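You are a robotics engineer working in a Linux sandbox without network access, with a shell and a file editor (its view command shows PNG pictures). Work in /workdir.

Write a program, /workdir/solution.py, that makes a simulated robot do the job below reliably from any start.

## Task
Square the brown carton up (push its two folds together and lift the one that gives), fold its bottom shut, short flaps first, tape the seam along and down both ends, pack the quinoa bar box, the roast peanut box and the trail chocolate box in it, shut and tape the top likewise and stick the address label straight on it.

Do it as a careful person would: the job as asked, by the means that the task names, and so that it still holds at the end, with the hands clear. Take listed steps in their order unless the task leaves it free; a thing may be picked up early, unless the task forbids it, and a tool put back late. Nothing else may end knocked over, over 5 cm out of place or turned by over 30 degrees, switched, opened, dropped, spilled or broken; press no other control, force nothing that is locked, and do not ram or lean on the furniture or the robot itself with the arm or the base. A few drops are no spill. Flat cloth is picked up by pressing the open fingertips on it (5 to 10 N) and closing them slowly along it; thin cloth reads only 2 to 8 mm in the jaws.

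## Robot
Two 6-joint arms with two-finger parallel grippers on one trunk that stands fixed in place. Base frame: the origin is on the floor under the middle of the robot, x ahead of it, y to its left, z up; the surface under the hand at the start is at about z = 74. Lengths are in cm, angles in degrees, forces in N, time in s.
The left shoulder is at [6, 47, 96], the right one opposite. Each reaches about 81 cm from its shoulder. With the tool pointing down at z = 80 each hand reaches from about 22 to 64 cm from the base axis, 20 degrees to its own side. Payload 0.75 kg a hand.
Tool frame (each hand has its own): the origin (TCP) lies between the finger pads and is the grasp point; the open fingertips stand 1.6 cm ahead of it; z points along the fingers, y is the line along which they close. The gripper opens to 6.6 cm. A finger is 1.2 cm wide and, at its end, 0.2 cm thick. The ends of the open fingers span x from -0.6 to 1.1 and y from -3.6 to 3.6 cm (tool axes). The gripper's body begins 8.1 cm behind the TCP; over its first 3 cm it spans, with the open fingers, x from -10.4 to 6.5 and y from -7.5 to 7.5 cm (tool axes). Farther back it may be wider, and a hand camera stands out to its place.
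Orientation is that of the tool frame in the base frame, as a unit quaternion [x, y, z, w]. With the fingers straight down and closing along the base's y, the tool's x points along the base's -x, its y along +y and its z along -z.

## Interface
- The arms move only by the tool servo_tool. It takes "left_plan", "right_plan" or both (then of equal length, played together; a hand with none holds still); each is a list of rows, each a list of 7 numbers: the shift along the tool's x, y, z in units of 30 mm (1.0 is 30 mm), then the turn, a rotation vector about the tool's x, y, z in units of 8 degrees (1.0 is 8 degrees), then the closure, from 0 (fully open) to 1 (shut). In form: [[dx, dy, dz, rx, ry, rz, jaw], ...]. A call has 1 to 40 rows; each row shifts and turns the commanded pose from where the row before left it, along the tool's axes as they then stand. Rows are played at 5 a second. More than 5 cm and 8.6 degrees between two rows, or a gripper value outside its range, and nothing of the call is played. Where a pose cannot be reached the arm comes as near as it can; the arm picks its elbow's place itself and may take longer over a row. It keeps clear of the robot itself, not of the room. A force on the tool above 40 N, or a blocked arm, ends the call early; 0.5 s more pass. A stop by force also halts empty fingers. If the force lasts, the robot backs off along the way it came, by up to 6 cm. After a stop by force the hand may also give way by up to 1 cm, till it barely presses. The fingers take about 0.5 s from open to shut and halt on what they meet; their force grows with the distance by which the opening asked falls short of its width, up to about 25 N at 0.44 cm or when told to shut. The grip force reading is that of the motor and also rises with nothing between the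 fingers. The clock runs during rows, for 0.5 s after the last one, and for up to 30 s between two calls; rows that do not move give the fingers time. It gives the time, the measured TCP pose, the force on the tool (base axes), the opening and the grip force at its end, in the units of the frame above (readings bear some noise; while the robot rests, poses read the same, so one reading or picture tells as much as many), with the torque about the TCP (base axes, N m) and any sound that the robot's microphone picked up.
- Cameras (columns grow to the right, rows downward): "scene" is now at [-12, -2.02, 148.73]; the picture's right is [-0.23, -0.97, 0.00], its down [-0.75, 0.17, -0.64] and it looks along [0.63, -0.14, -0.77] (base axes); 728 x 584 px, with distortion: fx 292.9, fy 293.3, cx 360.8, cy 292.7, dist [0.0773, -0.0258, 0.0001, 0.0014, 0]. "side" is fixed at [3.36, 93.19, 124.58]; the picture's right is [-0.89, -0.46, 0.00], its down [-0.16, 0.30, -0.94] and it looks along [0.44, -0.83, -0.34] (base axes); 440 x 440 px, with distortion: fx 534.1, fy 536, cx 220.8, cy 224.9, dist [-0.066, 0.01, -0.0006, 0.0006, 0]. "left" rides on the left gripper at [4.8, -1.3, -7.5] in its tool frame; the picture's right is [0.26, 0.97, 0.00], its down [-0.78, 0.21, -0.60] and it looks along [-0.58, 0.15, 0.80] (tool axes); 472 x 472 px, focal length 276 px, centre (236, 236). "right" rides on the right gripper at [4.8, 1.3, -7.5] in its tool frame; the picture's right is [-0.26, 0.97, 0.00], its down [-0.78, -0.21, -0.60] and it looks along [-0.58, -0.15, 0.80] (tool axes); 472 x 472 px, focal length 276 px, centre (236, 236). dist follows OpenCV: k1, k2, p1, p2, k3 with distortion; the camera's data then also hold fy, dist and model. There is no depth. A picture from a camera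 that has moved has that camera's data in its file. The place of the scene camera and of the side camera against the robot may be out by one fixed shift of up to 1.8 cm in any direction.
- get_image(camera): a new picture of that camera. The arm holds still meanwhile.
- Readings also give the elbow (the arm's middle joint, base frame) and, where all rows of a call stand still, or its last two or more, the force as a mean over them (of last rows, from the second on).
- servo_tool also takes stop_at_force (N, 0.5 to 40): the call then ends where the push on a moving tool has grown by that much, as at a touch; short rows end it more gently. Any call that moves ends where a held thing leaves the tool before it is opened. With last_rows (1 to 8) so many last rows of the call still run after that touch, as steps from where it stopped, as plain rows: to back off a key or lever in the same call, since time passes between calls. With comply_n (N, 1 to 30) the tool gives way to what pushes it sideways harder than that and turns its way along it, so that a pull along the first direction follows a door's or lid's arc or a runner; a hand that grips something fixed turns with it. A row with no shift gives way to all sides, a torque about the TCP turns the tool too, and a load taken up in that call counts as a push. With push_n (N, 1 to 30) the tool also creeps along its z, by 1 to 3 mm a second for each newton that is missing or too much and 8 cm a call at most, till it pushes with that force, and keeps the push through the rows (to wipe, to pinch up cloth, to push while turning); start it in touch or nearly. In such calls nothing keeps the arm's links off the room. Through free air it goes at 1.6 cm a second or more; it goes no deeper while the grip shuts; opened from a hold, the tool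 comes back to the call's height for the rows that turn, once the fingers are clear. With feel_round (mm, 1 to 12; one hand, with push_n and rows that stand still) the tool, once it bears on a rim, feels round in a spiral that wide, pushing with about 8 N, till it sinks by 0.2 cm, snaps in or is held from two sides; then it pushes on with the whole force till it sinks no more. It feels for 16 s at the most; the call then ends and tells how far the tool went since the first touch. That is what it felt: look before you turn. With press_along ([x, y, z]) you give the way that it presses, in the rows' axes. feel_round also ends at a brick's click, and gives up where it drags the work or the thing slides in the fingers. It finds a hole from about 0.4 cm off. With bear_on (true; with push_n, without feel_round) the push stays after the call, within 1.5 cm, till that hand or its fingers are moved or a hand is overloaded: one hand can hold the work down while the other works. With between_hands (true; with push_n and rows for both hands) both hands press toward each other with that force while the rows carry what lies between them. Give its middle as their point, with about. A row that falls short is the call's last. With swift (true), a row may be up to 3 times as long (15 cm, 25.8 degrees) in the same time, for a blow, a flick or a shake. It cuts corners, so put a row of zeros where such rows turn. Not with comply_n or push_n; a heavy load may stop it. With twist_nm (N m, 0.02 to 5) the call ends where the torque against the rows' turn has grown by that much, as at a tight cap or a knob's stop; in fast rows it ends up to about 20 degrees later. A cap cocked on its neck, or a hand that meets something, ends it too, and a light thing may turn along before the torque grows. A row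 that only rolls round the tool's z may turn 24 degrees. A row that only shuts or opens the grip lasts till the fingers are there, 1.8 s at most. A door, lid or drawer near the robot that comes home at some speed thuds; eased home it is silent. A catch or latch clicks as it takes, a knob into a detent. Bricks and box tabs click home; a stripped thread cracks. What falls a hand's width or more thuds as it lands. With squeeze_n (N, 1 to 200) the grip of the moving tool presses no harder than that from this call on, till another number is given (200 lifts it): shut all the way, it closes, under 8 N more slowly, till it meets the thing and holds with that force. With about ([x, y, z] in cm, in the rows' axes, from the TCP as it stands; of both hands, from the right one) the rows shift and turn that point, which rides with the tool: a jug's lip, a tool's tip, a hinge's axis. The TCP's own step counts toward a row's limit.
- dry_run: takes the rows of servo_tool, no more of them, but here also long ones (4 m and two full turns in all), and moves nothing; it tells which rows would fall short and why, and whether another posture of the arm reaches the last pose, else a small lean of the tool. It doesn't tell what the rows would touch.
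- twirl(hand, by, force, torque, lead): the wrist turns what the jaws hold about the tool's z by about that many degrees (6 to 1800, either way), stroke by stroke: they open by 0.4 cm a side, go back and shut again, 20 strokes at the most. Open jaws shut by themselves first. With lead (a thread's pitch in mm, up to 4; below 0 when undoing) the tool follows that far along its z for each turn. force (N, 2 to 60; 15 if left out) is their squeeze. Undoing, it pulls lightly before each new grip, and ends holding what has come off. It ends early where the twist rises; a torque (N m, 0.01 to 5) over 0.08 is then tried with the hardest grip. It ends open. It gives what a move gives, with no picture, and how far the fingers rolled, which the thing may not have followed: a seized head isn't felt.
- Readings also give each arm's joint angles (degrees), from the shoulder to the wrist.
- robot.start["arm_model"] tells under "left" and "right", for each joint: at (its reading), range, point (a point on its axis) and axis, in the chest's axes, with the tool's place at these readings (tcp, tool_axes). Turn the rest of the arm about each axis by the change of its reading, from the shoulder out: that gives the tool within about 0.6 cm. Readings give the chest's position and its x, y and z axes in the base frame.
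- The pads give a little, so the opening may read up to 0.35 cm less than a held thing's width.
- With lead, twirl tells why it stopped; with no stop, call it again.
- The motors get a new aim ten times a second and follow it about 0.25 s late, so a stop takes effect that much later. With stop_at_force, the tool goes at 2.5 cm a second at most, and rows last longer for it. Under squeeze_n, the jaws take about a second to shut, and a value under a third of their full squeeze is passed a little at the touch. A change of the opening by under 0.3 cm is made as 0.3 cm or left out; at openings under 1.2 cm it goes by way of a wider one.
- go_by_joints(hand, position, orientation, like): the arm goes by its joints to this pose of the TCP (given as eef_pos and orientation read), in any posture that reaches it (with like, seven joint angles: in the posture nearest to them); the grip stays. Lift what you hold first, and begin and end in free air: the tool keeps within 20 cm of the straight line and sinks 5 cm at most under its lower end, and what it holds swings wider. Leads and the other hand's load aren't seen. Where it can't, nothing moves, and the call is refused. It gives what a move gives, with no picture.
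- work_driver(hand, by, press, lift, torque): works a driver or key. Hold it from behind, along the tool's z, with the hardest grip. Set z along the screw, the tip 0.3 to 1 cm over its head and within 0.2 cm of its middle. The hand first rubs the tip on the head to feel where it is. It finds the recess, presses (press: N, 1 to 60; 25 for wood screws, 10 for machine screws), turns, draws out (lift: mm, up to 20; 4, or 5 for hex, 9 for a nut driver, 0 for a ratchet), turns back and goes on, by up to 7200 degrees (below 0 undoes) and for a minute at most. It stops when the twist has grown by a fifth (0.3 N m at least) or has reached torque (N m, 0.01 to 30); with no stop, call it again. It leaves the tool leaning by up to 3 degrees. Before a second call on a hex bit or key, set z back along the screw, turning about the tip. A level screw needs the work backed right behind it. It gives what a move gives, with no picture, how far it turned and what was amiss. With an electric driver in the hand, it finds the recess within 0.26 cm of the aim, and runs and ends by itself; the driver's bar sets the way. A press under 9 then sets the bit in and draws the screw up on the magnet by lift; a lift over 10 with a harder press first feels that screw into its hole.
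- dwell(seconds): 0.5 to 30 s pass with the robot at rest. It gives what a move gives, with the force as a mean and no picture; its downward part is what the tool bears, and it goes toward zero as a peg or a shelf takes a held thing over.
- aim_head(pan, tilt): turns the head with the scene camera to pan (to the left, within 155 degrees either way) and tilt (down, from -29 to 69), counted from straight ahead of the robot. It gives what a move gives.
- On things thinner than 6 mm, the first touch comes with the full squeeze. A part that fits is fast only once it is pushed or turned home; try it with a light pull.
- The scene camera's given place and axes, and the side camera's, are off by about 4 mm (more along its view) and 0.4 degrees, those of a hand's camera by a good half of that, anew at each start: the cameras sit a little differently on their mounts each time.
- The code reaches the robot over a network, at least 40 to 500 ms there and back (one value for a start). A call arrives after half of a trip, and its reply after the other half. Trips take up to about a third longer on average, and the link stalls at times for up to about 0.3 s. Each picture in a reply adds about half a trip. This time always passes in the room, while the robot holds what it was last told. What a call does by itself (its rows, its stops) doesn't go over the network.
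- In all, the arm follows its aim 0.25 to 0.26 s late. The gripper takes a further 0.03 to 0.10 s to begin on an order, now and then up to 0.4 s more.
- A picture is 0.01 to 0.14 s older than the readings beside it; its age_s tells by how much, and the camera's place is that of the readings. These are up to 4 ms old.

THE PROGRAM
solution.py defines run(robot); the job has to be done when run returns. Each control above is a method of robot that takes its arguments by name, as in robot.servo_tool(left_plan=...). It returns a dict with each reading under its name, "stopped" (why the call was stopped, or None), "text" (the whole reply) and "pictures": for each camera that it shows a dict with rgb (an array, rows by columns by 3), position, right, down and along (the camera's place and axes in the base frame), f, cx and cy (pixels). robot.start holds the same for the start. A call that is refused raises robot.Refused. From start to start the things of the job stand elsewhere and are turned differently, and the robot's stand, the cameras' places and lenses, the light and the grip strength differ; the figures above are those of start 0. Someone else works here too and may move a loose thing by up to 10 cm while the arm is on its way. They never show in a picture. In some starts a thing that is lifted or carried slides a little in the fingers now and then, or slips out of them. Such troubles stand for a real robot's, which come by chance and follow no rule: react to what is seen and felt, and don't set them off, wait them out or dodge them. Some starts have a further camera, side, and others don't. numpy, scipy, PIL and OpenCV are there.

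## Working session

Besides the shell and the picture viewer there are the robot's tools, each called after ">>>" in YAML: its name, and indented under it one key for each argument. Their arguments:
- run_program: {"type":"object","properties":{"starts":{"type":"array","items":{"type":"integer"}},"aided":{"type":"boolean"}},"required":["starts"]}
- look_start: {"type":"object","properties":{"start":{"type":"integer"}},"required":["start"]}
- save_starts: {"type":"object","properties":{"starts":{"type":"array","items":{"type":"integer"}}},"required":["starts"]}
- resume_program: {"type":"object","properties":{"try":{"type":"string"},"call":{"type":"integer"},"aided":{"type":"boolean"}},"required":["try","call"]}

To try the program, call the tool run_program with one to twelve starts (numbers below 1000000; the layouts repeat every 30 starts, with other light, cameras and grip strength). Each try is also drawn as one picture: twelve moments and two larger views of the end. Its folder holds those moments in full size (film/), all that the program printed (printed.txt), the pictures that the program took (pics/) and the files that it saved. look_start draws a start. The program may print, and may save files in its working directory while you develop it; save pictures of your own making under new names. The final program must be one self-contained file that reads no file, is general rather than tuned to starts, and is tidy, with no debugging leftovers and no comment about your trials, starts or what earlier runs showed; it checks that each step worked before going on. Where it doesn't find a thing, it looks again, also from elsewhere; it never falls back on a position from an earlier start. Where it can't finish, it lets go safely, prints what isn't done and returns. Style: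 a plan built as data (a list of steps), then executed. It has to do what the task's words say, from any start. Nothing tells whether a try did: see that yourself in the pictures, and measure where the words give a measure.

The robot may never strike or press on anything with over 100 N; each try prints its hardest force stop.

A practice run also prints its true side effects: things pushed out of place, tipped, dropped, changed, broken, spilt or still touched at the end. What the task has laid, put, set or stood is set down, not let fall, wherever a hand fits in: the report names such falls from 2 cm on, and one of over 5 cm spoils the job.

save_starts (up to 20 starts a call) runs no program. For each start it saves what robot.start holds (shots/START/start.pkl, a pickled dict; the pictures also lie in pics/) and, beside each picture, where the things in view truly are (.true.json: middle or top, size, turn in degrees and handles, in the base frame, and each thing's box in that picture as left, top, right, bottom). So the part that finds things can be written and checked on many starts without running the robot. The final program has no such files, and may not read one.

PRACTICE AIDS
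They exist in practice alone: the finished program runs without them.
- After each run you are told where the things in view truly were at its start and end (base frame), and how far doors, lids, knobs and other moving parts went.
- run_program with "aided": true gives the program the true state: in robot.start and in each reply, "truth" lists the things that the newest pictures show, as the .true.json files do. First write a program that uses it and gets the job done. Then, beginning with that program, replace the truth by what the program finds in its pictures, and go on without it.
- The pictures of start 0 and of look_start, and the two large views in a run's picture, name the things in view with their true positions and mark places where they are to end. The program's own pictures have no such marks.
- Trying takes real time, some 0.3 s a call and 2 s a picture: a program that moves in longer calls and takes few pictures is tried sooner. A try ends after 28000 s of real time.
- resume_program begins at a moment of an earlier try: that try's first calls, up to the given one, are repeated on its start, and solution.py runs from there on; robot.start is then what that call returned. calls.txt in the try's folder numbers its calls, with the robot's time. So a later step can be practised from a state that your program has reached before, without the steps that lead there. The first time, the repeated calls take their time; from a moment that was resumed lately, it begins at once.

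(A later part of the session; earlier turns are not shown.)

```bash
cd /workdir && cat src/40_see.py
```

```text
# ---------------------------------------------------------------- fitting models to pictures

def sample(image, pixels):
    if not pixels.size:
        return np.zeros(pixels.shape[:-1] + image.shape[2:])
    flat = pixels.reshape(-1, pixels.shape[-2], 2).astype(np.float32)
    return cv2.remap(image, flat, None, cv2.INTER_LINEAR).reshape(pixels.shape[:-1] + image.shape[2:])


def blur(image, sigma):
    return cv2.GaussianBlur(image.astype(np.float32), (0, 0), sigma)


def ramp(value, width):
    return np.clip(value / width + 0.5, 0, 1)


def climb(score, x, steps, halvings=3):
    """The nearest summit of a score, sought one coordinate at a time."""
    best = score(x)
    for scale in 0.5 ** np.arange(halvings + 1):
        for _ in range(8):
            before = best
            for step in np.diag(steps)[np.flatnonzero(steps)] * scale:
                for trial in (x + step, x - step):
                    if (value := score(trial)) > best:
                        best, x = value, trial
                        break
            if best == before:
                break
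    return best, x


def edge_field(rgb):
    """Each pixel's edge, as two harmonics of its direction; dense texture counts for little."""
    light = np.log(blur(rgb, 0.6) + 12)
    light = np.dstack([light.mean(2), 2 * (light[..., 0] - light[..., 1]), light[..., 1] - light[..., 2]])
    slope = cv2.Scharr(light, -1, 1, 0) + 1j * cv2.Scharr(light, -1, 0, 1)
    tensor = ((slope / 32) ** 2).sum(2) + 1e-12
    strength, direction = np.sqrt(abs(tensor)), tensor / abs(tensor)
    strength = strength / (blur(strength, 1.5) + 0.02)
    return np.dstack([part(strength * direction ** k) for k in (1, 2) for part in (np.real, np.imag)])


def visible_edges(view, panels):
    """Points on the edges of parallelograms that the view can see, and the harmonics of each point's edge.

    A panel that is seen edge-on counts for less, since its edges fall together.
    """
    sides = np.roll(panels, -1, 1) - panels
    shares = (np.arange(8) + 0.5)[:, None] / 8
    points = (panels[:, :, None] + sides[:, :, None] * shares).reshape(-1, 3)
    steps = np.repeat(sides.reshape(-1, 3), len(shares), 0) / len(shares)
    to_local = np.linalg.inv(np.stack([sides[:, 0], sides[:, 1], unit(np.cross(sides[:, 0], sides[:, 1]))], 1))
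    ends, eye = (points - panels[:, :1]) @ to_local, (view.origin - panels[:, :1]) @ to_local
    hits = ends + (eye - ends) * (ends[..., 2:] / (ends[..., 2:] - eye[..., 2:]))
    hidden = ((ends[..., 2] * np.sign(eye[..., 2]) < -0.45) & (abs(hits[..., :2] - 0.5) < 0.5).all(2)).any(0)
    seen = ~hidden & view.holds(points)
    facing = abs(eye[:, 0, 2]) / np.linalg.norm(view.origin - panels[:, 0], axis=1)
    points, steps = points[seen], (steps * np.repeat(np.interp(facing, [0, 0.2], [0.3, 1]), 4 * len(shares))[:, None])[seen]
    across = (view.project(points + steps / 2) - view.project(points - steps / 2)) @ [1j, -1]
    direction = (across / abs(across)) ** 2
    return points, np.stack([part(abs(across) * direction ** k) / 2 for k in (1, 2) for part in (np.real, np.imag)], 1)


def edge_score(view, field, panels, doubt):
    points, harmonics = visible_edges(view, panels)
    return (sample(field, view.project(points)) * harmonics).sum() - doubt * 2 * np.hypot(*harmonics.T[:2]).sum()


def fit_carton(view, guesses, radius, turns, front):
    """The carton that best explains the view's edges, and the share of its edges seen.

    It is sought round some guesses, on a table whose front edge is given.
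    """
    field = edge_field(view.rgb)
    coarse, fine = 2.5 * (blur(field, 2) - blur(field, 7)), 1.4 * (blur(field, 0.8) - blur(field, 5))
    shifts = np.array([(x, y, 0) for x, y in product(np.arange(-radius, radius + 1), repeat=2) if np.hypot(x, y) <= radius])
    leads = []
    for guess, angle in product(guesses, turns):
        guess = guess._replace(axes=turn(Z, angle) @ guess.axes).resting(guess.middle)
        points, harmonics = visible_edges(view, guess.panels())
        scores = (sample(coarse, view.project(points + shifts[:, None])) * harmonics).sum((1, 2))
        scores[abs(guess.middle[0] + shifts[:, 0] - front - 15) > 15] = 0
        leads.append((scores.max() - 0.3 * np.hypot(*harmonics.T[:2]).sum(), guess.resting(guess.middle + shifts[scores.argmax()])))

    def refine(lead):
        def carton(x):
            return Carton(None, turn(Z, x[2]) @ lead.axes, x[3], x[4:]).resting(x)

        def score(x, scale=fine):
            surprise = abs(x[3] - lead.wall) * (not lead.lying) + np.minimum(abs(x[4:] - lead.flaps), 60).sum() / 8
            return edge_score(view, scale, carton(x).panels(), 0.2) - surprise - 1e3 * (x[3] < 1)

        loose = lead.upper & (lead.flaps < 90)
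        steps = np.r_[0.4, 0.4, 2, 2, 0 * loose]
        x = climb(partial(score, scale=coarse), np.r_[lead.middle[:2], 0, lead.wall, lead.flaps], steps, 0)[1]
        for _ in range(2):
            x = climb(score, x, steps / 2, 1)[1]
            x = max((x + angle * np.r_[lead.axes[:2, 0] * pivot * sin(1), 0, 1, np.zeros(8)]
                     for pivot in (-WIDE / 2, WIDE / 2) for angle in range(-14, 15)), key=score)
            for k in 4 + np.flatnonzero(loose):
                x = max((np.r_[x[:k], angle, x[k + 1:]] for angle in (x[k], *range(-72, 91, 3))), key=score)
        best, x = climb(score, x, np.r_[steps[:4] / 2, 2 * loose], 2)
        return best, carton(x)

    best, found = max((refine(lead) for _, lead in sorted(leads, key=lambda lead: -lead[0])[:max(3, radius // 4)]), key=lambda fit: fit[0])
    return found, 0.2 / (1 - best / edge_score(view, fine, found.panels(), 0))


def colours(rgb):
    """Hue, saturation and brightness."""
    return cv2.split(cv2.cvtColor(blur(rgb, 0.5) / 255, cv2.COLOR_RGB2HSV))


def tinted(rgb, tint):
    """How surely each pixel has a tint, given as hue, spread of the hue and least saturation."""
    hue, saturation, brightness = colours(rgb)
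    return ramp(tint[1] - abs(wrap(hue - tint[0])), 5) * ramp(saturation - tint[2], 0.1) * ramp(saturation * brightness - 0.11, 0.04)


def patches(view, mask, height, count=4):
    """Where the largest patches of a mask lie, if they are at a given height."""
    _, _, stats, centres = cv2.connectedComponentsWithStats(mask.astype(np.uint8))
    largest = [k for k in 1 + np.argsort(-stats[1:, 4])[:count] if stats[k, 4] > 25]
    return [view.on_plane(centres[k], height)[0] for k in largest]


def within(view, block):
    """Mask of the pixels that look into a block."""
    mask = np.zeros(view.rgb.shape[:2], np.uint8)
    return cv2.fillConvexPoly(mask, cv2.convexHull(view.project(block.corners()).astype(np.int32)), 1) > 0


def cover(view, sums, points):
    """The integral of an image over the outline of a convex body, in square cm; sums is the image summed along its rows."""
    a = cv2.convexHull(view.project(points).astype(np.float32))[:, 0]
    b, top, height = np.roll(a, -1, 0), a[:, 1].min(), np.ptp(a[:, 1])
    rows = top + height * (np.arange(40) + 0.5) / 40
    shares = (rows[:, None] - a[:, 1]) / (b[:, 1] - a[:, 1] + 1e-9)
    columns, crossed = (a[:, 0] + shares * (b - a)[:, 0] - 0.5).clip(0, sums.shape[1] - 1), abs(shares - 0.5) <= 0.5
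    left, right = np.where(crossed, columns, np.inf).min(1), np.where(crossed, columns, 0).max(1)
    pixel = (points.mean(0) - view.origin) @ view.axes[:, 2] / view.matrix[0, 0]
    return (sample(sums, np.c_[right, rows]) - sample(sums, np.c_[left, rows])).mean() * height * pixel ** 2


def best_fit(score, guesses, step=0.8):
    """The best block that can be had by sliding and turning one of the guesses, with its score."""
    def refine(guess):
        def moved(x):
            return guess._replace(middle=guess.middle + guess.axes @ at_height(x, 0), yaw=guess.yaw + x[2])

        best, x = climb(lambda x: score(moved(x)), np.zeros(3), step * vec(1, 1, 8), 4)
        return best, moved(x)

    return max(map(refine, sorted(guesses, key=score)[-8:]), key=lambda fit: fit[0], default=(0.0, None))


def find_corner(view):
    """The table's near left corner, where its pale top ends."""
    xs, ys = np.arange(20, 62, 0.25), np.arange(-10, 50, 0.25)
    pale = sample(blur(view.rgb[..., 2], 0.8), view.project(np.stack(np.meshgrid(xs, ys, TABLE, indexing="ij"), -1)[:, :, 0]))
    front = np.median(np.gradient(pale, axis=0)[:90, :110], 1).argmax()
    return vec(xs[front], ys[100 + np.median(np.gradient(pale, axis=1)[front + 4:, 100:], 0).argmin()], TABLE)


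def edge_length(view, spot):
    """Gives a function that tells how many cm of some panels' edges are seen, for things about as far away as a spot."""
    pixel, field = np.linalg.norm(spot - view.origin) / view.matrix[0, 0], edge_field(view.rgb)
    sigma = max(0.2 / pixel, 1)
    field = blur(field, sigma) - blur(field, 6 * sigma)
    return lambda panels: pixel * edge_score(view, field, panels, 0.1 / sigma)


def fit_box(view, name, region):
    """A small box, found by its colour within a region of the picture; None if it is not there."""
    size, tint = BOXES[name]
    colour, (_, saturation, brightness) = tinted(view.rgb, tint) * region, colours(view.rgb)
    glare = ramp(0.2 - saturation, 0.08) * ramp(brightness - 0.6, 0.1) * region
    spots = patches(view, colour > 0.5, TABLE + 2)
    if not spots:
        return None
    sums, edges = np.cumsum(np.maximum(2 * colour, 1.3 * glare) - 1, 1), edge_length(view, spots[0])

    def lying(sides):
        guesses = [Block(at_height(spot + ahead * unit(spot - view.origin), TABLE + sides[2] / 2), yaw, sides)
                   for spot, ahead, yaw in product(spots, (0, 3, 6), range(0, 180, 20))]
        return best_fit(lambda box: cover(view, sums, box.corners()) + 2 * edges(box.panels()) - 5 * (sides[2] > size[2]), guesses)

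    best, box = max((lying(size[way]) for way in ([0, 1, 2], [0, 2, 1], [1, 2, 0])), key=lambda fit: fit[0])
    return box if best > 25 and cover(view, np.cumsum(colour, 1), box.corners()) > 4 else None


def fit_label(view, region):
    """The white label on its dark feeder, or None."""
    _, saturation, brightness = colours(view.rgb)
    brightness = brightness / (brightness * region).max(initial=0.5)
    white, dark = ramp(0.2 - saturation, 0.06) * ramp(brightness - 0.78, 0.1), ramp(0.65 - brightness, 0.2)
    spots = patches(view, (blur(white, 2) > 0.5) & region, TABLE + FEEDER[2], 6)
    if not spots:
        return None
    whites, darks, edges = np.cumsum(white - 0.5, 1), np.cumsum(dark, 1), edge_length(view, spots[0])

    def score(label):
        corners = label.corners()
        border = cover(view, darks, feeder_of(label).corners()) - cover(view, darks, corners)
        return cover(view, whites, corners) + border / 8 + 2 * edges(corners[None, 4:])

    best, label = best_fit(score, [Block(spot - back * heading(yaw), yaw, LABEL) for spot, back, yaw in product(spots, (0, 2), range(-60, 61, 10))])
    return label if best > 42 else None


def fit_gun(view, region, side=1):
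    """The tape gun lying on the table with its red hub up (side 1) or with its dark plate up (side -1), or None."""
    red, (_, saturation, brightness) = tinted(view.rgb, RED) * region, colours(view.rgb)
    dark = ramp(0.18 - saturation * brightness, 0.06) * ramp(0.22 - abs(brightness - 0.36), 0.06) * region
    reds, darks = np.cumsum([red - 0.5, dark - 0.5], 2)
    parts = ((HANDLE, reds), (HUB, reds) if side > 0 else (PLATE, darks))
    guesses = [Block(at_height(spot - turn(Z, yaw) @ (part.mean(0) * vec(1, side, 0)), TABLE + GUN[2] / 2), yaw, GUN)
               for spot, part, yaw in product(patches(view, red > 0.5, TABLE + GUN[2]), (HUB, HANDLE), range(-180, 180, 8))]

    def scores(gun):
        return [cover(view, sums, gun.middle + part * vec(1, side, side) @ gun.axes.T) for part, sums in parts]

    best, gun = best_fit(lambda gun: sum(scores(gun)), guesses, 0.4)
    return gun if best > (24 if side > 0 else 9) and min(scores(gun)) > 0 else None


def fit_held_gun(view, middle, axes):
    """Where the gun truly is in the hand, near where it is thought to be: its middle, its axes and how well it was seen."""
    _, saturation, brightness = colours(view.rgb)
    known = np.maximum(ramp(brightness - 0.55, 0.1), ramp(saturation - 0.4, 0.1) * ramp(brightness - 0.15, 0.05)).astype(np.float32)
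    red = tinted(view.rgb, RED)

    def contrast(image, sigma):
        return np.cumsum(known * (image - blur(image * known, sigma) / (blur(known, sigma) + 1e-3)), 1)

    def placed(x):
        turned = axes @ turn(np.r_[0, x[3:]])
        return middle + axes @ (GUN_GRIP + x[:3]) - turned @ GUN_GRIP, turned

    def score(x):
        place, turned = placed(x)
        return sum(cover(view, sums, place + part @ turned.T) for part, sums in parts) - ((x / vec(1.5, 0.6, 0.6, 12, 4)) ** 2).sum()

    x = np.zeros(5)
    for sigma, step in ((9, 1.0), (3, 0.25)):
        vivid, reds = contrast(2 * saturation.clip(0.3), sigma), contrast(red, sigma)
        parts = (ROLL, vivid), (BAND, 2 * vivid), (HUB, reds)
        x = max((x + vec(0, 0, 0, pivot * step, 0) for pivot in range(-9, 19, 3)), key=score)
        best, x = climb(score, x, step * vec(0.6, 0.6, 0.6, 2, 2), 3)
    return *placed(x), best


def taped(view, spots, across):
    """Whether tape lies at each of some spots on the seam's line: it differs in colour from the card on both sides."""
    saturation = colours(view.rgb)[1]
    card_left, left, right, card_right = sample(saturation, view.project(spots + vec(-4, -1.3, 1.3, 4)[:, None, None] * across))
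    return (abs(left + right - card_left - card_right) > 0.15) & view.holds(spots)


def paler(view, patch, other):
    """Whether one flat patch has much less colour than another."""
    grid, saturation = np.array([(x, y, 0) for x, y in product(np.linspace(-0.3, 0.3, 12), repeat=2)]), colours(view.rgb)[1]
    here, there = (sample(saturation, view.project(p.middle + grid * p.size @ p.axes.T)) for p in (patch, other))
    return np.median(here) < 0.6 * np.median(there)
```

```bash
cd /workdir && sed -n 1,470p src/50_job.py
```

```text
# ---------------------------------------------------------------- the job

SURVEY = np.array([[0, -20, 152, 80, 38, -42], [18, -42, 152, -4, 26, 60], [58, -36, 162, -90, 30, 38],
                   [78, -4, 134, -62, 64, 96], [64, 0, 98, -20, 72, 70], [54, -16, 104, 4, 60, 72],
                   [50, -2, 106, 12, 56, 34], [50, 22, 60, -40, 74, -18]], float)
DOWN = frame(-Z, y=Y)
LYING = np.column_stack([-Y, Z, -X])
AJAR = 12       # least angle of the carton's walls at which a fingertip gets under the fold
SQUARED = 72    # least angle of its walls once it has been squared up
PITCH = 21      # by how much the hand leans back as it packs
LEEWAY = 2.0    # how far beside the lying carton the fingertips come down
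END = LONG / 2 + CARD
TAPE_SPOTS = np.array([(-END, -2.9), (-END, -2), *[(along, 0.4) for along in range(-10, 11, 2)], (END, -1.8), (END, -2.8)])

# Where the carton stands for each kind of work: how far in from the table's edge, and its y, for a near and for a far table.
SPOTS = {"folding": ((12, 12), (-13, -8.5)), "taping": ((9.5, 9.5), (-14.5, -12)),
         "rolling": ((11, 11), (-9, -8)), "packing": ((7.5, 6.5), (-1.5, 2.5))}

# A way to bear on the carton: its merit, the pose in the carton's axes and how far the fingers point down at each station.
Bearing = namedtuple("Bearing", "merit grip dips")


class Job:
    def __init__(self, robot):
        self.robot, self.body = robot, Body(robot)
        self.left, self.right = self.body.arms
        self.head = np.zeros(6)     # error of the scene camera
        self.corner = None          # near left corner of the table
        self.things = {}            # Blocks of what stands on the table, by name
        self.carton = None          # the carton as last seen
        self.hoped = []             # where it may have been taken since
        self.flaps = np.zeros(8)    # the angles at which its flaps should rest
        self.home = None            # where the tape gun belongs
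        self.gun_hold = None        # the gun's axes in the hand
        self.fresh_tape = False     # whether tape has been laid and not yet checked
        self.put_back = {}          # for each hand that carries something, how to set it down again
        self.attempt = 0

    # ------------------------------------------------------------ looking

    def look(self, arm=None):
        name = "scene" if arm is None else arm.side
        view = View(self.robot.get_image(camera=name)["pictures"][name], arm)
        return view.correct(self.head) if arm is None else view.correct(arm.mount, arm.zero)

    def seek(self, name, fit):
        """Find a thing with the scene camera; failing that, look again, and then from above with each hand."""
        for arm in (None, None, *self.body.arms):
            if arm is not None:
                self.body.go(arm, *self.route(arm, Pose(MIRROR[arm.side] @ vec(30, -26, 110), DOWN, OPEN)))
            found = fit(self.look(arm))
            if arm is not None:
                self.withdraw(arm)
            if found is not None:
                return found
        raise Trouble(f"the {name} was not found")

    def on_table(self, view):
        return within(view, Block(self.corner + vec(21, -55, 2), 0, vec(42, 110, 4)))

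    def find_box(self, name):
        """Look for one box; the others are noted where they show."""
        def fit(view):
            region = self.on_table(view) & ~within(view, self.things["gun"])
            boxes = {other: fit_box(view, other, region) for other in BOXES if other == name or other in self.things}
            self.things.update({other: box for other, box in boxes.items() if box is not None})
            return boxes[name]

        return self.seek(name, fit)

    def find_gun(self):
        """Find the tape gun; also tells which side it has up."""
        def fit(view):
            region = within(view, Block(self.corner + vec(32, -70, 2), 0, vec(64, 96, 4)))
            fits = ((fit_gun(view, region, side), side) for side in (1, -1))
            return next((found for found in fits if found[0]), None)

        self.things["gun"], side = self.seek("tape gun", fit)
        return self.things["gun"], side

    def label_in(self, view):
        return fit_label(view, within(view, Block(self.corner + vec(26, -30, FEEDER[2]), 0, vec(30, 36, 0))))

    def find_label(self):
        label = self.seek("address label", self.label_in)
        self.things["label"], self.things["feeder"] = label, feeder_of(label)
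        return label

    def find_carton(self):
        guesses = [guess._replace(wall=wall, flaps=self.flaps) for guess in [self.carton] + self.hoped
                   for wall in ((2, 14, 24, 40, 60, 78, 90) if guess.lying and guess.wall < SQUARED else (guess.wall,))]

        def fit(view):
            fits = []
            for radius, spin, enough in ((12, 24, 0.42), (24, 72, 0.34)):
                fits.append(fit_carton(view, guesses, radius, range(-spin, spin + 1, 4), self.corner[0]))
                found, seen = max(fits, key=lambda fit: fit[1])
                if seen > (enough if view.arm is None else 0.48):
                    return found
            expected = min(np.linalg.norm(found.middle - guess.middle) for guess in guesses) < 3
            return found if expected and seen > 0.23 and view.arm is None else None

        self.carton, self.hoped, self.body.stirred = self.seek("carton", fit), [], False
        self.things["carton"] = self.carton._replace(flaps=self.flaps).block()
        return self.carton

    def find_flat(self, beyond=0.0):
        """Find the lying carton; gives a spot at or beyond its left fold, the direction to the other fold and the angle of its walls."""
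        carton = self.find_carton()
        along, half = carton.axes[:, 0], (LONG + WIDE * cos(carton.wall)) / 2
        return at_height(carton.middle - along * (half + beyond), TABLE), yaw_of(along), carton.wall

    def find_seam(self):
        """Find the upright carton, unless it has just been seen."""
        if not (self.find_carton() if self.body.stirred else self.carton).upper.any():
            raise Trouble("the carton is not upright")
        return self.carton.seam

    def glance(self, view, radius=2):
        """Follow a slight shift of the shut carton while the hands are over it; tells whether it is still there."""
        shut = self.carton._replace(flaps=np.where(self.carton.upper, 90, self.flaps))
        found, seen = fit_carton(view, [shut], radius, range(-2 * radius, 2 * radius + 1, 4), self.corner[0])
        if seen > 0.3:
            self.carton = found
        return seen > 0.3

    def take_stock(self):
        self.corner = find_corner(self.look())
        gun, _ = self.find_gun()
        self.home = gun._replace(yaw=gun.yaw + np.clip(16 - self.gun_skew(gun), 0, 23))
        self.carton = Carton(self.corner + vec(17, -62, 0), LYING, 2)
        self.find_carton()
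        self.find_label()
        for name in BOXES:
            self.find_box(name)

    # ------------------------------------------------------------ moving about

    def retreat(self):
        """After a trouble: ease off, come clear, set down what is still held and withdraw."""
        body = self.body
        body.relax()
        body.move({arm: [arm.pose] for arm in body.arms}, free=False)
        self.put_back = {arm: chore for arm, chore in self.put_back.items() if arm.opening > 1}
        for arm in body.arms:
            if arm not in self.put_back:
                arm.lever, gap = Z * TIP, max(arm.gap, 2.0)
                clear = [shifted(backed(arm.pose, back), Z * back / 6, gap) for back in (3, 6)]
                body.go(arm, Pose(gap=gap), Pose(), *[pose for pose in clear if reach(arm.side, [pose]) > 0], free=False)
                self.withdraw(arm)
        for chore in list(self.put_back.values()):
            chore()

    def withdraw(self, *arms):
        """Lift the hands and take them out of the scene camera's way."""
        arms = arms or self.body.arms
        rests = {arm: Pose(MIRROR[arm.side] @ vec(30, -44 if arm is self.left else -62, 104), DOWN, OPEN) for arm in arms}
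        arms = [arm for arm in arms if np.linalg.norm(arm.pose.p - rests[arm].p) > 3]
        if arms:
            self.body.move({arm: self.route(arm, rests[arm]) for arm in arms})

    def route(self, arm, pose, over=None):
        """Waypoints to a pose by way of a safe height."""
        over = self.ceiling() if over is None else over
        stops = [arm.pose, self.raised(arm, arm.pose, over), self.raised(arm, pose, over), pose]
        return [point for a, b in zip(stops, stops[1:]) for point in arm.leg(a, b)]

    def ceiling(self):
        return max([TABLE + 8] + [block.corners()[:, 2].max() for block in self.things.values()]) + 3

    @staticmethod
    def raised(arm, pose, over):
        """The pose lifted till the hand is above a height; drawn in or tipped down if that is out of reach."""
        inward = unit(at_height(MIRROR[arm.side] @ SHOULDER - pose.p, 0))
        pivot = unit(np.cross(Z, pose.axes[:, 2]) + 1e-6)
        for tilt, pull in sorted(np.ndindex(5, 13), key=lambda change: 4 * change[0] + change[1]):
            high = Pose(pose.p + inward * pull, turn(pivot, 10 * tilt) @ pose.axes, pose.gap)
            high = shifted(high, Z * max(0.0, over - hand_points(high)[:, 2].min()))
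            if reach(arm.side, [high]) > min(reach(arm.side, [pose]) - 1, 0):
                return high
        return pose

    def others(self, *names):
        return [block for name, block in self.things.items() if name not in names]

    def calibrate(self):
        self.robot.aim_head(pan=-12, tilt=47)
        self.withdraw()
        views = [self.look()]
        for k in range(len(SURVEY)):
            self.body.fly({arm: Pose(*forward(arm.side, SURVEY[(k + lead) % len(SURVEY)]), OPEN)
                           for arm, lead in ((self.left, 4), (self.right, 0))})
            views += [self.look(arm) for arm in self.body.arms]
        errors, agreeing, _ = solve_errors(views)
        if agreeing < 300:
            raise Trouble("the cameras do not agree")
        for arm, row in zip(self.body.arms, errors):
            arm.mount, arm.zero = row[:6], row[6:]
        self.head = errors[2, :6]
        self.withdraw()

    # ------------------------------------------------------------ the small boxes

    def grip_for(self, name, pitches=(0, 12, -12, 24, -24)):
        """The most upright pose in which the left hand can take a box across its width, or None."""
        box = self.things[name]
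        for pitch in pitches:
            for yaw in (wrap(box.yaw + 45, 180) - 45, wrap(box.yaw + 45, 180) + 135):
                grip = Pose(at_height(box.middle, box.middle[2] + box.size[2] / 2),
                            frame(heading(yaw, 90 - pitch), y=heading(yaw + 90)), OPEN)
                poses = [grip, backed(grip, 3), backed(grip, 6)]
                if reach("left", poses) > 3 and clearance(poses, self.others(name)) > 0.7:
                    return grip
        return None

    def slide_box(self, name, goal):
        """Draw a box over the table with two fingertips on its top."""
        box, options = self.things[name], []
        whole = at_height(goal - box.middle, 0)
        top = at_height(box.middle, TABLE + box.size[2]) - unit(whole) * 0.5
        ways, leans = np.outer((1, 0.6, 0.3), whole), (0, 15, -15, 30, -30, 42, -42)
        for arm, way, yaw, lean in product(self.body.arms, ways, (box.yaw + 90, box.yaw - 90), leans):
            pose = tip_pose(top, frame(heading(yaw, 90 - lean), y=heading(yaw + 90)), 4.0)
            poses = [pose, backed(pose, 4), backed(pose, 8), shifted(pose, way), shifted(pose, way + 4 * Z)]
            room = min(clearance(poses, self.others(name) + [TABLETOP]), 2) * 8 + min(reach(arm.side, poses) - 3, 0) * 20
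            options.append((room - abs(lean) / 10 - 2 * np.linalg.norm(whole - way), arm, way, pose))
        _, arm, way, pose = max(options, key=lambda option: option[0])
        self.body.go(arm, *self.route(arm, backed(pose, 8)), backed(pose, 2))
        self.body.go(arm, shifted(pose, -0.45 * Z), step=0.6)
        self.body.go(arm, shifted(pose, way * (1 + 0.6 / np.linalg.norm(way)) - 0.45 * Z), step=1.0, free=False)
        self.body.go(arm, shifted(arm.pose, Z), backed(arm.pose, 5), step=1.5, free=False)
        self.withdraw(arm)

    def take_box(self, name, *pitches):
        """Grip a box with the left hand and lift it a little."""
        arm = self.left
        for _ in range(6):
            self.find_box(name)
            grip = self.grip_for(name, *pitches)
            if grip is None:
                self.slide_box(name, self.open_spot(name, *pitches))
                continue
            self.body.go(arm, *self.route(arm, backed(grip, 6)))
            view, box = self.look(arm), self.things[name]
            self.things[name] = box = fit_box(view, name, within(view, box._replace(size=box.size + vec(4, 4, 0)))) or box
            grip = self.grip_for(name, *pitches) or grip
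            if np.linalg.norm((grip.p - box.middle)[:2]) < 1.5:
                self.body.go(arm, backed(grip, 6), backed(grip, 3.5), grip, step=1.0)
                self.body.go(arm, Pose(gap=0.0), squeeze_n=12)
                if abs(arm.opening - box.size[1]) < 0.6:
                    self.put_back[arm] = partial(self.set_down, grip)
                    self.body.go(arm, backed(grip, 4, 0.0), step=1.2, free=False)
                    return grip
                self.body.go(arm, Pose(gap=OPEN), Pose(), backed(grip, 6), free=False)
            self.withdraw(arm)
        raise Trouble(f"the {name} could not be picked up")

    def set_down(self, pose):
        """Stand the box in the left hand on the table."""
        arm = self.left
        self.body.go(arm, *self.route(arm, shifted(pose, 2 * Z, 0.0), self.ceiling() + 2))
        self.body.go(arm, pose._replace(gap=0.0), step=0.6)
        self.put_back.pop(arm, None)
        self.body.go(arm, Pose(gap=OPEN), free=False)
        self.body.go(arm, backed(pose, 5, OPEN))
        self.withdraw(arm)

    def open_spot(self, name, *pitches):
        """The nearest free place to which a box can be slid so that the left hand can take it."""
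        box = self.things[name]
        ways = [far * heading(135 + yaw) for far in (4, 6, 8, 11, 14, 18) for yaw in sorted(np.arange(-180, 180, 22.5), key=abs)]
        nearest, leftmost = min(self.corner[0] + 4, box.middle[0] - 0.1), max(self.corner[1] - 3.5, box.middle[1] + 0.1)

        def free(way):
            (x, y, _), swept = box.middle + way, np.linspace(box.corners(), box.corners() + way, 6)
            gaps = np.array([block.distance(swept).min(1) for block in self.others(name)])
            return x > nearest and y < leftmost and (gaps > np.minimum(gaps[:, :1] - 0.1, 0.3)).all()

        def handy(way):
            self.things[name] = box._replace(middle=box.middle + way)
            grip, self.things[name] = self.grip_for(name, *pitches), box
            return grip is not None

        for shortfalls, way in product(((0, 1.5), (0.7,)), filter(free, ways)):
            if all(handy(way - short * unit(way)) for short in shortfalls):
                return box.middle + way
        raise Trouble(f"the {name} is out of reach")

    def set_aside(self, name, ahead, inset):
        """Clear the work area: put a box by the table's left edge."""
        grip, arm, box = self.take_box(name), self.left, self.things[name]
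        spin = turn(Z, wrap(-90 - yaw_of(np.cross(grip.axes[:, 1], Z))))
        middle = at_height(self.corner + vec(ahead, -inset, 0), box.middle[2])
        self.set_down(Pose(middle + spin @ (grip.p - box.middle), spin @ grip.axes))
        if np.linalg.norm(self.find_box(name).middle - middle) > 5:
            raise Trouble(f"the {name} is still in the way")

    def pack(self, name, across, floor, facing, lean):
        """Set a box down in the carton, so far right of the seam and above the table.  The hand leans so that its body fits in."""
        body, arm = self.body, self.left
        rim, yaw = self.find_seam()
        if self.attempt and self.is_packed(name):
            return
        place, tilt = at_height(rim + heading(yaw + 90) * across, TABLE + floor), turn(heading(yaw), lean)
        over = Pose(rim + heading(yaw + 90) + 4 * Z, frame(heading(yaw + facing, 90 - PITCH), y=heading(yaw + facing + 90)), 0.0)
        if reach("left", [over, Pose(place + 10 * Z, tilt @ over.axes)]) < 2:
            raise Trouble("the carton stands too far from the left hand")
        self.take_box(name, (PITCH,))
        _, width, height = self.things[name].size
        down = Pose(place + tilt @ Z * height + Z * abs(sin(lean)) * width / 2, tilt @ over.axes, 0.0)
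        body.go(arm, *self.route(arm, over, self.ceiling() + 1))
        body.go(arm, shifted(down, 5 * Z), step=1.2)
        body.go(arm, shifted(down, 0.2 * Z), step=0.6, free=False)
        del self.things[name], self.put_back[arm]
        body.go(arm, Pose(gap=width + 0.6), Pose(), free=False)
        body.go(arm, backed(down, 1.5, arm.gap), shifted(down, 5 * Z, arm.gap), over._replace(gap=arm.gap), step=1.2, free=False)
        if not self.is_packed(name):
            raise Trouble(f"the {name} is not in the carton")

    def is_packed(self, name):
        """Look into the carton from above with the left hand."""
        arm, (rim, yaw) = self.left, self.carton.seam
        over = Pose(rim + 5 * Z + 1.3 * heading(yaw + 90), frame(heading(yaw + 90, 78), y=heading(yaw + 180)), arm.gap)
        if np.linalg.norm(arm.pose.p - over.p) > 5:
            self.body.go(arm, *self.route(arm, over))
        view = self.look(arm)
        self.withdraw(arm)
        contents = Block(at_height(rim, TABLE + 4), yaw, vec(LONG, WIDE, 8))
        packed = cover(view, np.cumsum(tinted(view.rgb, BOXES[name][1]), 1), contents.corners()) > 8
        if packed:
            self.things.pop(name, None)
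        return packed

    # ------------------------------------------------------------ squaring the carton

    def flat_spot(self):
        return vec(self.corner[0] + 8, min(self.corner[1] - 32, -2), TABLE)

    def draw_flat(self):
        """Slide the flat carton to where both hands reach its folds."""
        body, goal = self.body, self.flat_spot()

        def press(arm, fold, yaw, up=0.0, push=np.zeros(3)):
            axes, gap = (frame(heading(-82, 45), x=-Z), 0.0) if arm is self.left else (frame(-Z, y=-heading(yaw)), OPEN)
            return tip_pose(fold + heading(yaw) * spots[arm] + Z * (1.2 + up), axes, gap, push)

        for _ in range(5):
            fold, yaw, angle = self.find_flat()
            if angle > AJAR or np.linalg.norm(fold - goal) < 2.5 and abs(yaw + 90) < 6:
                return
            spots = {self.left: 2, self.right: 29}
            if reach("left", [press(self.left, fold, yaw, up) for up in (0, 5)]) < 2 or clearance([press(self.left, fold, yaw)], self.others("carton")) < 1:
                spots = {self.right: 19}
            beside = min(fold[1] + max((DEEP / 2 + FLAP) * cos(yaw), -3) - 0.5, goal[1])       # so that the far corner passes the label feeder
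            stages = [(fold + (vec(goal[0], beside, TABLE) - fold) * t, yaw - (yaw + 90) * t) for t in (0.3, 0.7, 1)] + [(goal, -90)] * 2
            self.hoped = [Carton(goal - Y * (LONG + WIDE) / 2, LYING, 2)]
            body.move({arm: self.route(arm, press(arm, fold, yaw, 2)) for arm in spots})
            body.move({arm: [press(arm, fold, yaw), press(arm, fold, yaw, 0, -6 * Z)] for arm in spots}, step=0.6)
            body.insist({arm: [press(arm, *stage, 0, -6 * Z) for stage in stages] for arm in spots}, normal=Z, step=1.5, swing=3)
            body.relax()
            body.move({arm: [press(arm, goal, -90), press(arm, goal, -90, 5)] for arm in spots}, step=1.5, free=False)
            self.withdraw()
        raise Trouble("the flat carton could not be moved into place")

    def meet_folds(self, stop, lift, along):
        """Bring the hands down beside the two folds; the right one slides the carton up to the left one."""
        beside = {self.left: shifted(stop, -0.1 * along), self.right: shifted(lift, 2 * LEEWAY * along)}
        self.body.move({arm: self.route(arm, shifted(pose, 2 * Z)) for arm, pose in beside.items()})
        self.body.move({arm: [beside[arm], beside[arm]._replace(push=pose.push * Z), pose._replace(push=pose.push * Z), pose]
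                        for arm, pose in zip(beside, (stop, lift))}, step=0.55)

    def open_flat(self):
        """Push the folds together and lift the right one.  Sliding on the table sets each fingertip's edge on its crease."""
        body, left, right = self.body, self.left, self.right
        fold, yaw, angle = self.find_flat(LEEWAY)
        along = heading(yaw)
        if angle > AJAR:
            return

        def stop(force):
            return tip_pose(fold - 0.1 * along + 0.2 * Z, frame(heading(yaw, 45), y=-Z), 0.0, force * along - 4 * Z)

        def lift(angle, force, down=0.0):
            return tip_pose(fold + along * (LONG + 0.3 + WIDE * cos(angle)) + Z * WIDE * sin(angle),
                            frame(heading(yaw + 180, 45), x=-Z), OPEN, -along * force - Z * down)

        def play(*stages):
            body.move({left: [stop(force) for _, force in stages], right: [lift(*stage) for stage in stages]}, step=0.7, free=False)

        self.meet_folds(stop(8), lift(max(angle, 2), 9, 3), along)
        play((10, 9), (16, 16), (24, 20))
        play((32, 12), (40, 8), (58, 6))
        body.wait(6)
        play((45, 4), (30, 0))
        body.move({left: [shifted(stop(0), Z - 3 * along)], right: [shifted(lift(25, 0), 3 * along)]}, step=1.0, free=False)
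        self.withdraw()

    def square_up(self):
        """Raise the right fold well past square and hold it there, so that the tube stays square."""
        body, left, right = self.body, self.left, self.right
        fold, yaw, start = self.find_flat(LEEWAY)
        along = heading(yaw)
        if start < AJAR:
            raise Trouble("the carton has not opened")

        def stop(force):
            return tip_pose(fold - 0.3 * along + 0.55 * Z, frame(heading(yaw, 45), x=-Z), OPEN, force * (along - 0.6 * Z))

        def lift(angle, force=0.0, down=0.0):
            """One finger's pad bears on the fold and the other fingertip on the upper wall."""
            axes, slope = frame(heading(yaw + 180, 74), y=-along), max(angle, 74)
            corner = fold + along * (LONG + CARD * sin(angle) + WIDE * cos(angle)) + Z * (2 * CARD + WIDE * sin(angle))
            pad = corner - OPEN * cos(74) * (Z + along * cos(slope) / sin(slope))
            return tip_pose(pad + axes[:, 1] * OPEN / 2, axes, OPEN, -along * force - Z * down)

        self.meet_folds(stop(4), shifted(lift(start), 0.3 * Z), along)
        rise = [(angle, 5, max(angle - 55, 0) / 4) for angle in range(int(start) + 8, 81, 8)] + [(86, 3, 16)]
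        body.move({left: [stop(4)], right: [lift(*stage) for stage in rise]}, step=1.0, free=False)
        body.wait(4)
        body.go(left, shifted(stop(0), Z - 5 * along), shifted(stop(0), 12 * Z - 16 * along), free=False)
        body.go(right, *[lift(*stage) for stage in ((95, 3, 16), (105, 2, 12), (115, 1, 9), (126, 0, 7), (138, 0, 6))], step=1.0, free=False)
        body.wait(10)
        body.go(right, *[lift(angle, 0, max(angle - 100, 0) / 6) for angle in range(125, 84, -10)], backed(lift(85), 4), step=1.0, free=False)
        self.things["carton"] = Block(fold + along * 11 + Z * 7.7, yaw, vec(22.7, 25, 15.4))
        self.withdraw()
        if self.find_carton().wall < SQUARED:
            raise Trouble("the carton does not stay square")

    # ------------------------------------------------------------ carrying the carton

    def bearings(self, arm, stations, face, spot):
        """The ways in which a hand can bear on a wall at every station."""
        blocks, options = self.others("carton") + [TABLETOP, TRUNK], []
        for phase, tilt, flip in product(range(0, 360, 15), (12, 18, 24, 36), (1, -1)):
            across = turn(face, phase) @ Z
            axes = frame(across * sin(tilt) - face * cos(tilt), x=flip * across)
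            grip = tip_pose(spot + face * (WIDE / 2 + CARD + 0.6 * sin(tilt)), axes, 0.0)
            held = [place.holds(grip) for place in stations]
            poses = [backed(held[0], 3), *held, backed(held[-1], 3)]
            joints = np.array([inverse(arm.side, *pose[:2]) for pose in poses])
            room, travel = min((joints - LOWEST).min(), (HIGHEST - joints).min(), 12), abs(np.diff(joints, axis=0)).max()
            if room > 0 and travel < 45:
                merit = room + np.interp(clearance(poses, blocks), [-3, 1.5, 2.5], [-60, 9, 15]) - travel / 4 - tilt / 6
                options.append(Bearing(merit, grip, [-pose.axes[2, 2] for pose in held]))
        if not options:
            raise Trouble(f"the {arm.side} hand cannot follow the carton")
        return options

    def carry(self, stations, spot):
        """Hold the carton between the hands by its long walls and take it through stations."""
        side, squeeze = Y * np.sign(stations[0].axes[1, 1]), 9
        faces = {self.left: side, self.right: -side}

        def merit(pair):
            """Fingers that point down slide up the wall, so those of one hand must always be about level."""
            dip = np.min([bearing.dips for bearing in pair], 0).max()
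            return sum(bearing.merit for bearing in pair) - np.interp(dip, [0.1, 0.21, 0.5], [0, 1, 40])

        pair = max(product(*(self.bearings(arm, stations, face, spot) for arm, face in faces.items())), key=merit)

        def at(place, force=0.0, off=0.0):
            return {arm: place.holds(shifted(bearing.grip, face * off)._replace(push=-face * force))
                    for (arm, face), bearing in zip(faces.items(), pair)}

        def play(*stages, **options):
            self.body.move({arm: [stage[arm] for stage in stages] for arm in faces}, **options)

        self.hoped = stations[-1:]
        self.body.move({arm: self.route(arm, pose) for arm, pose in at(stations[0], off=3).items()})
```

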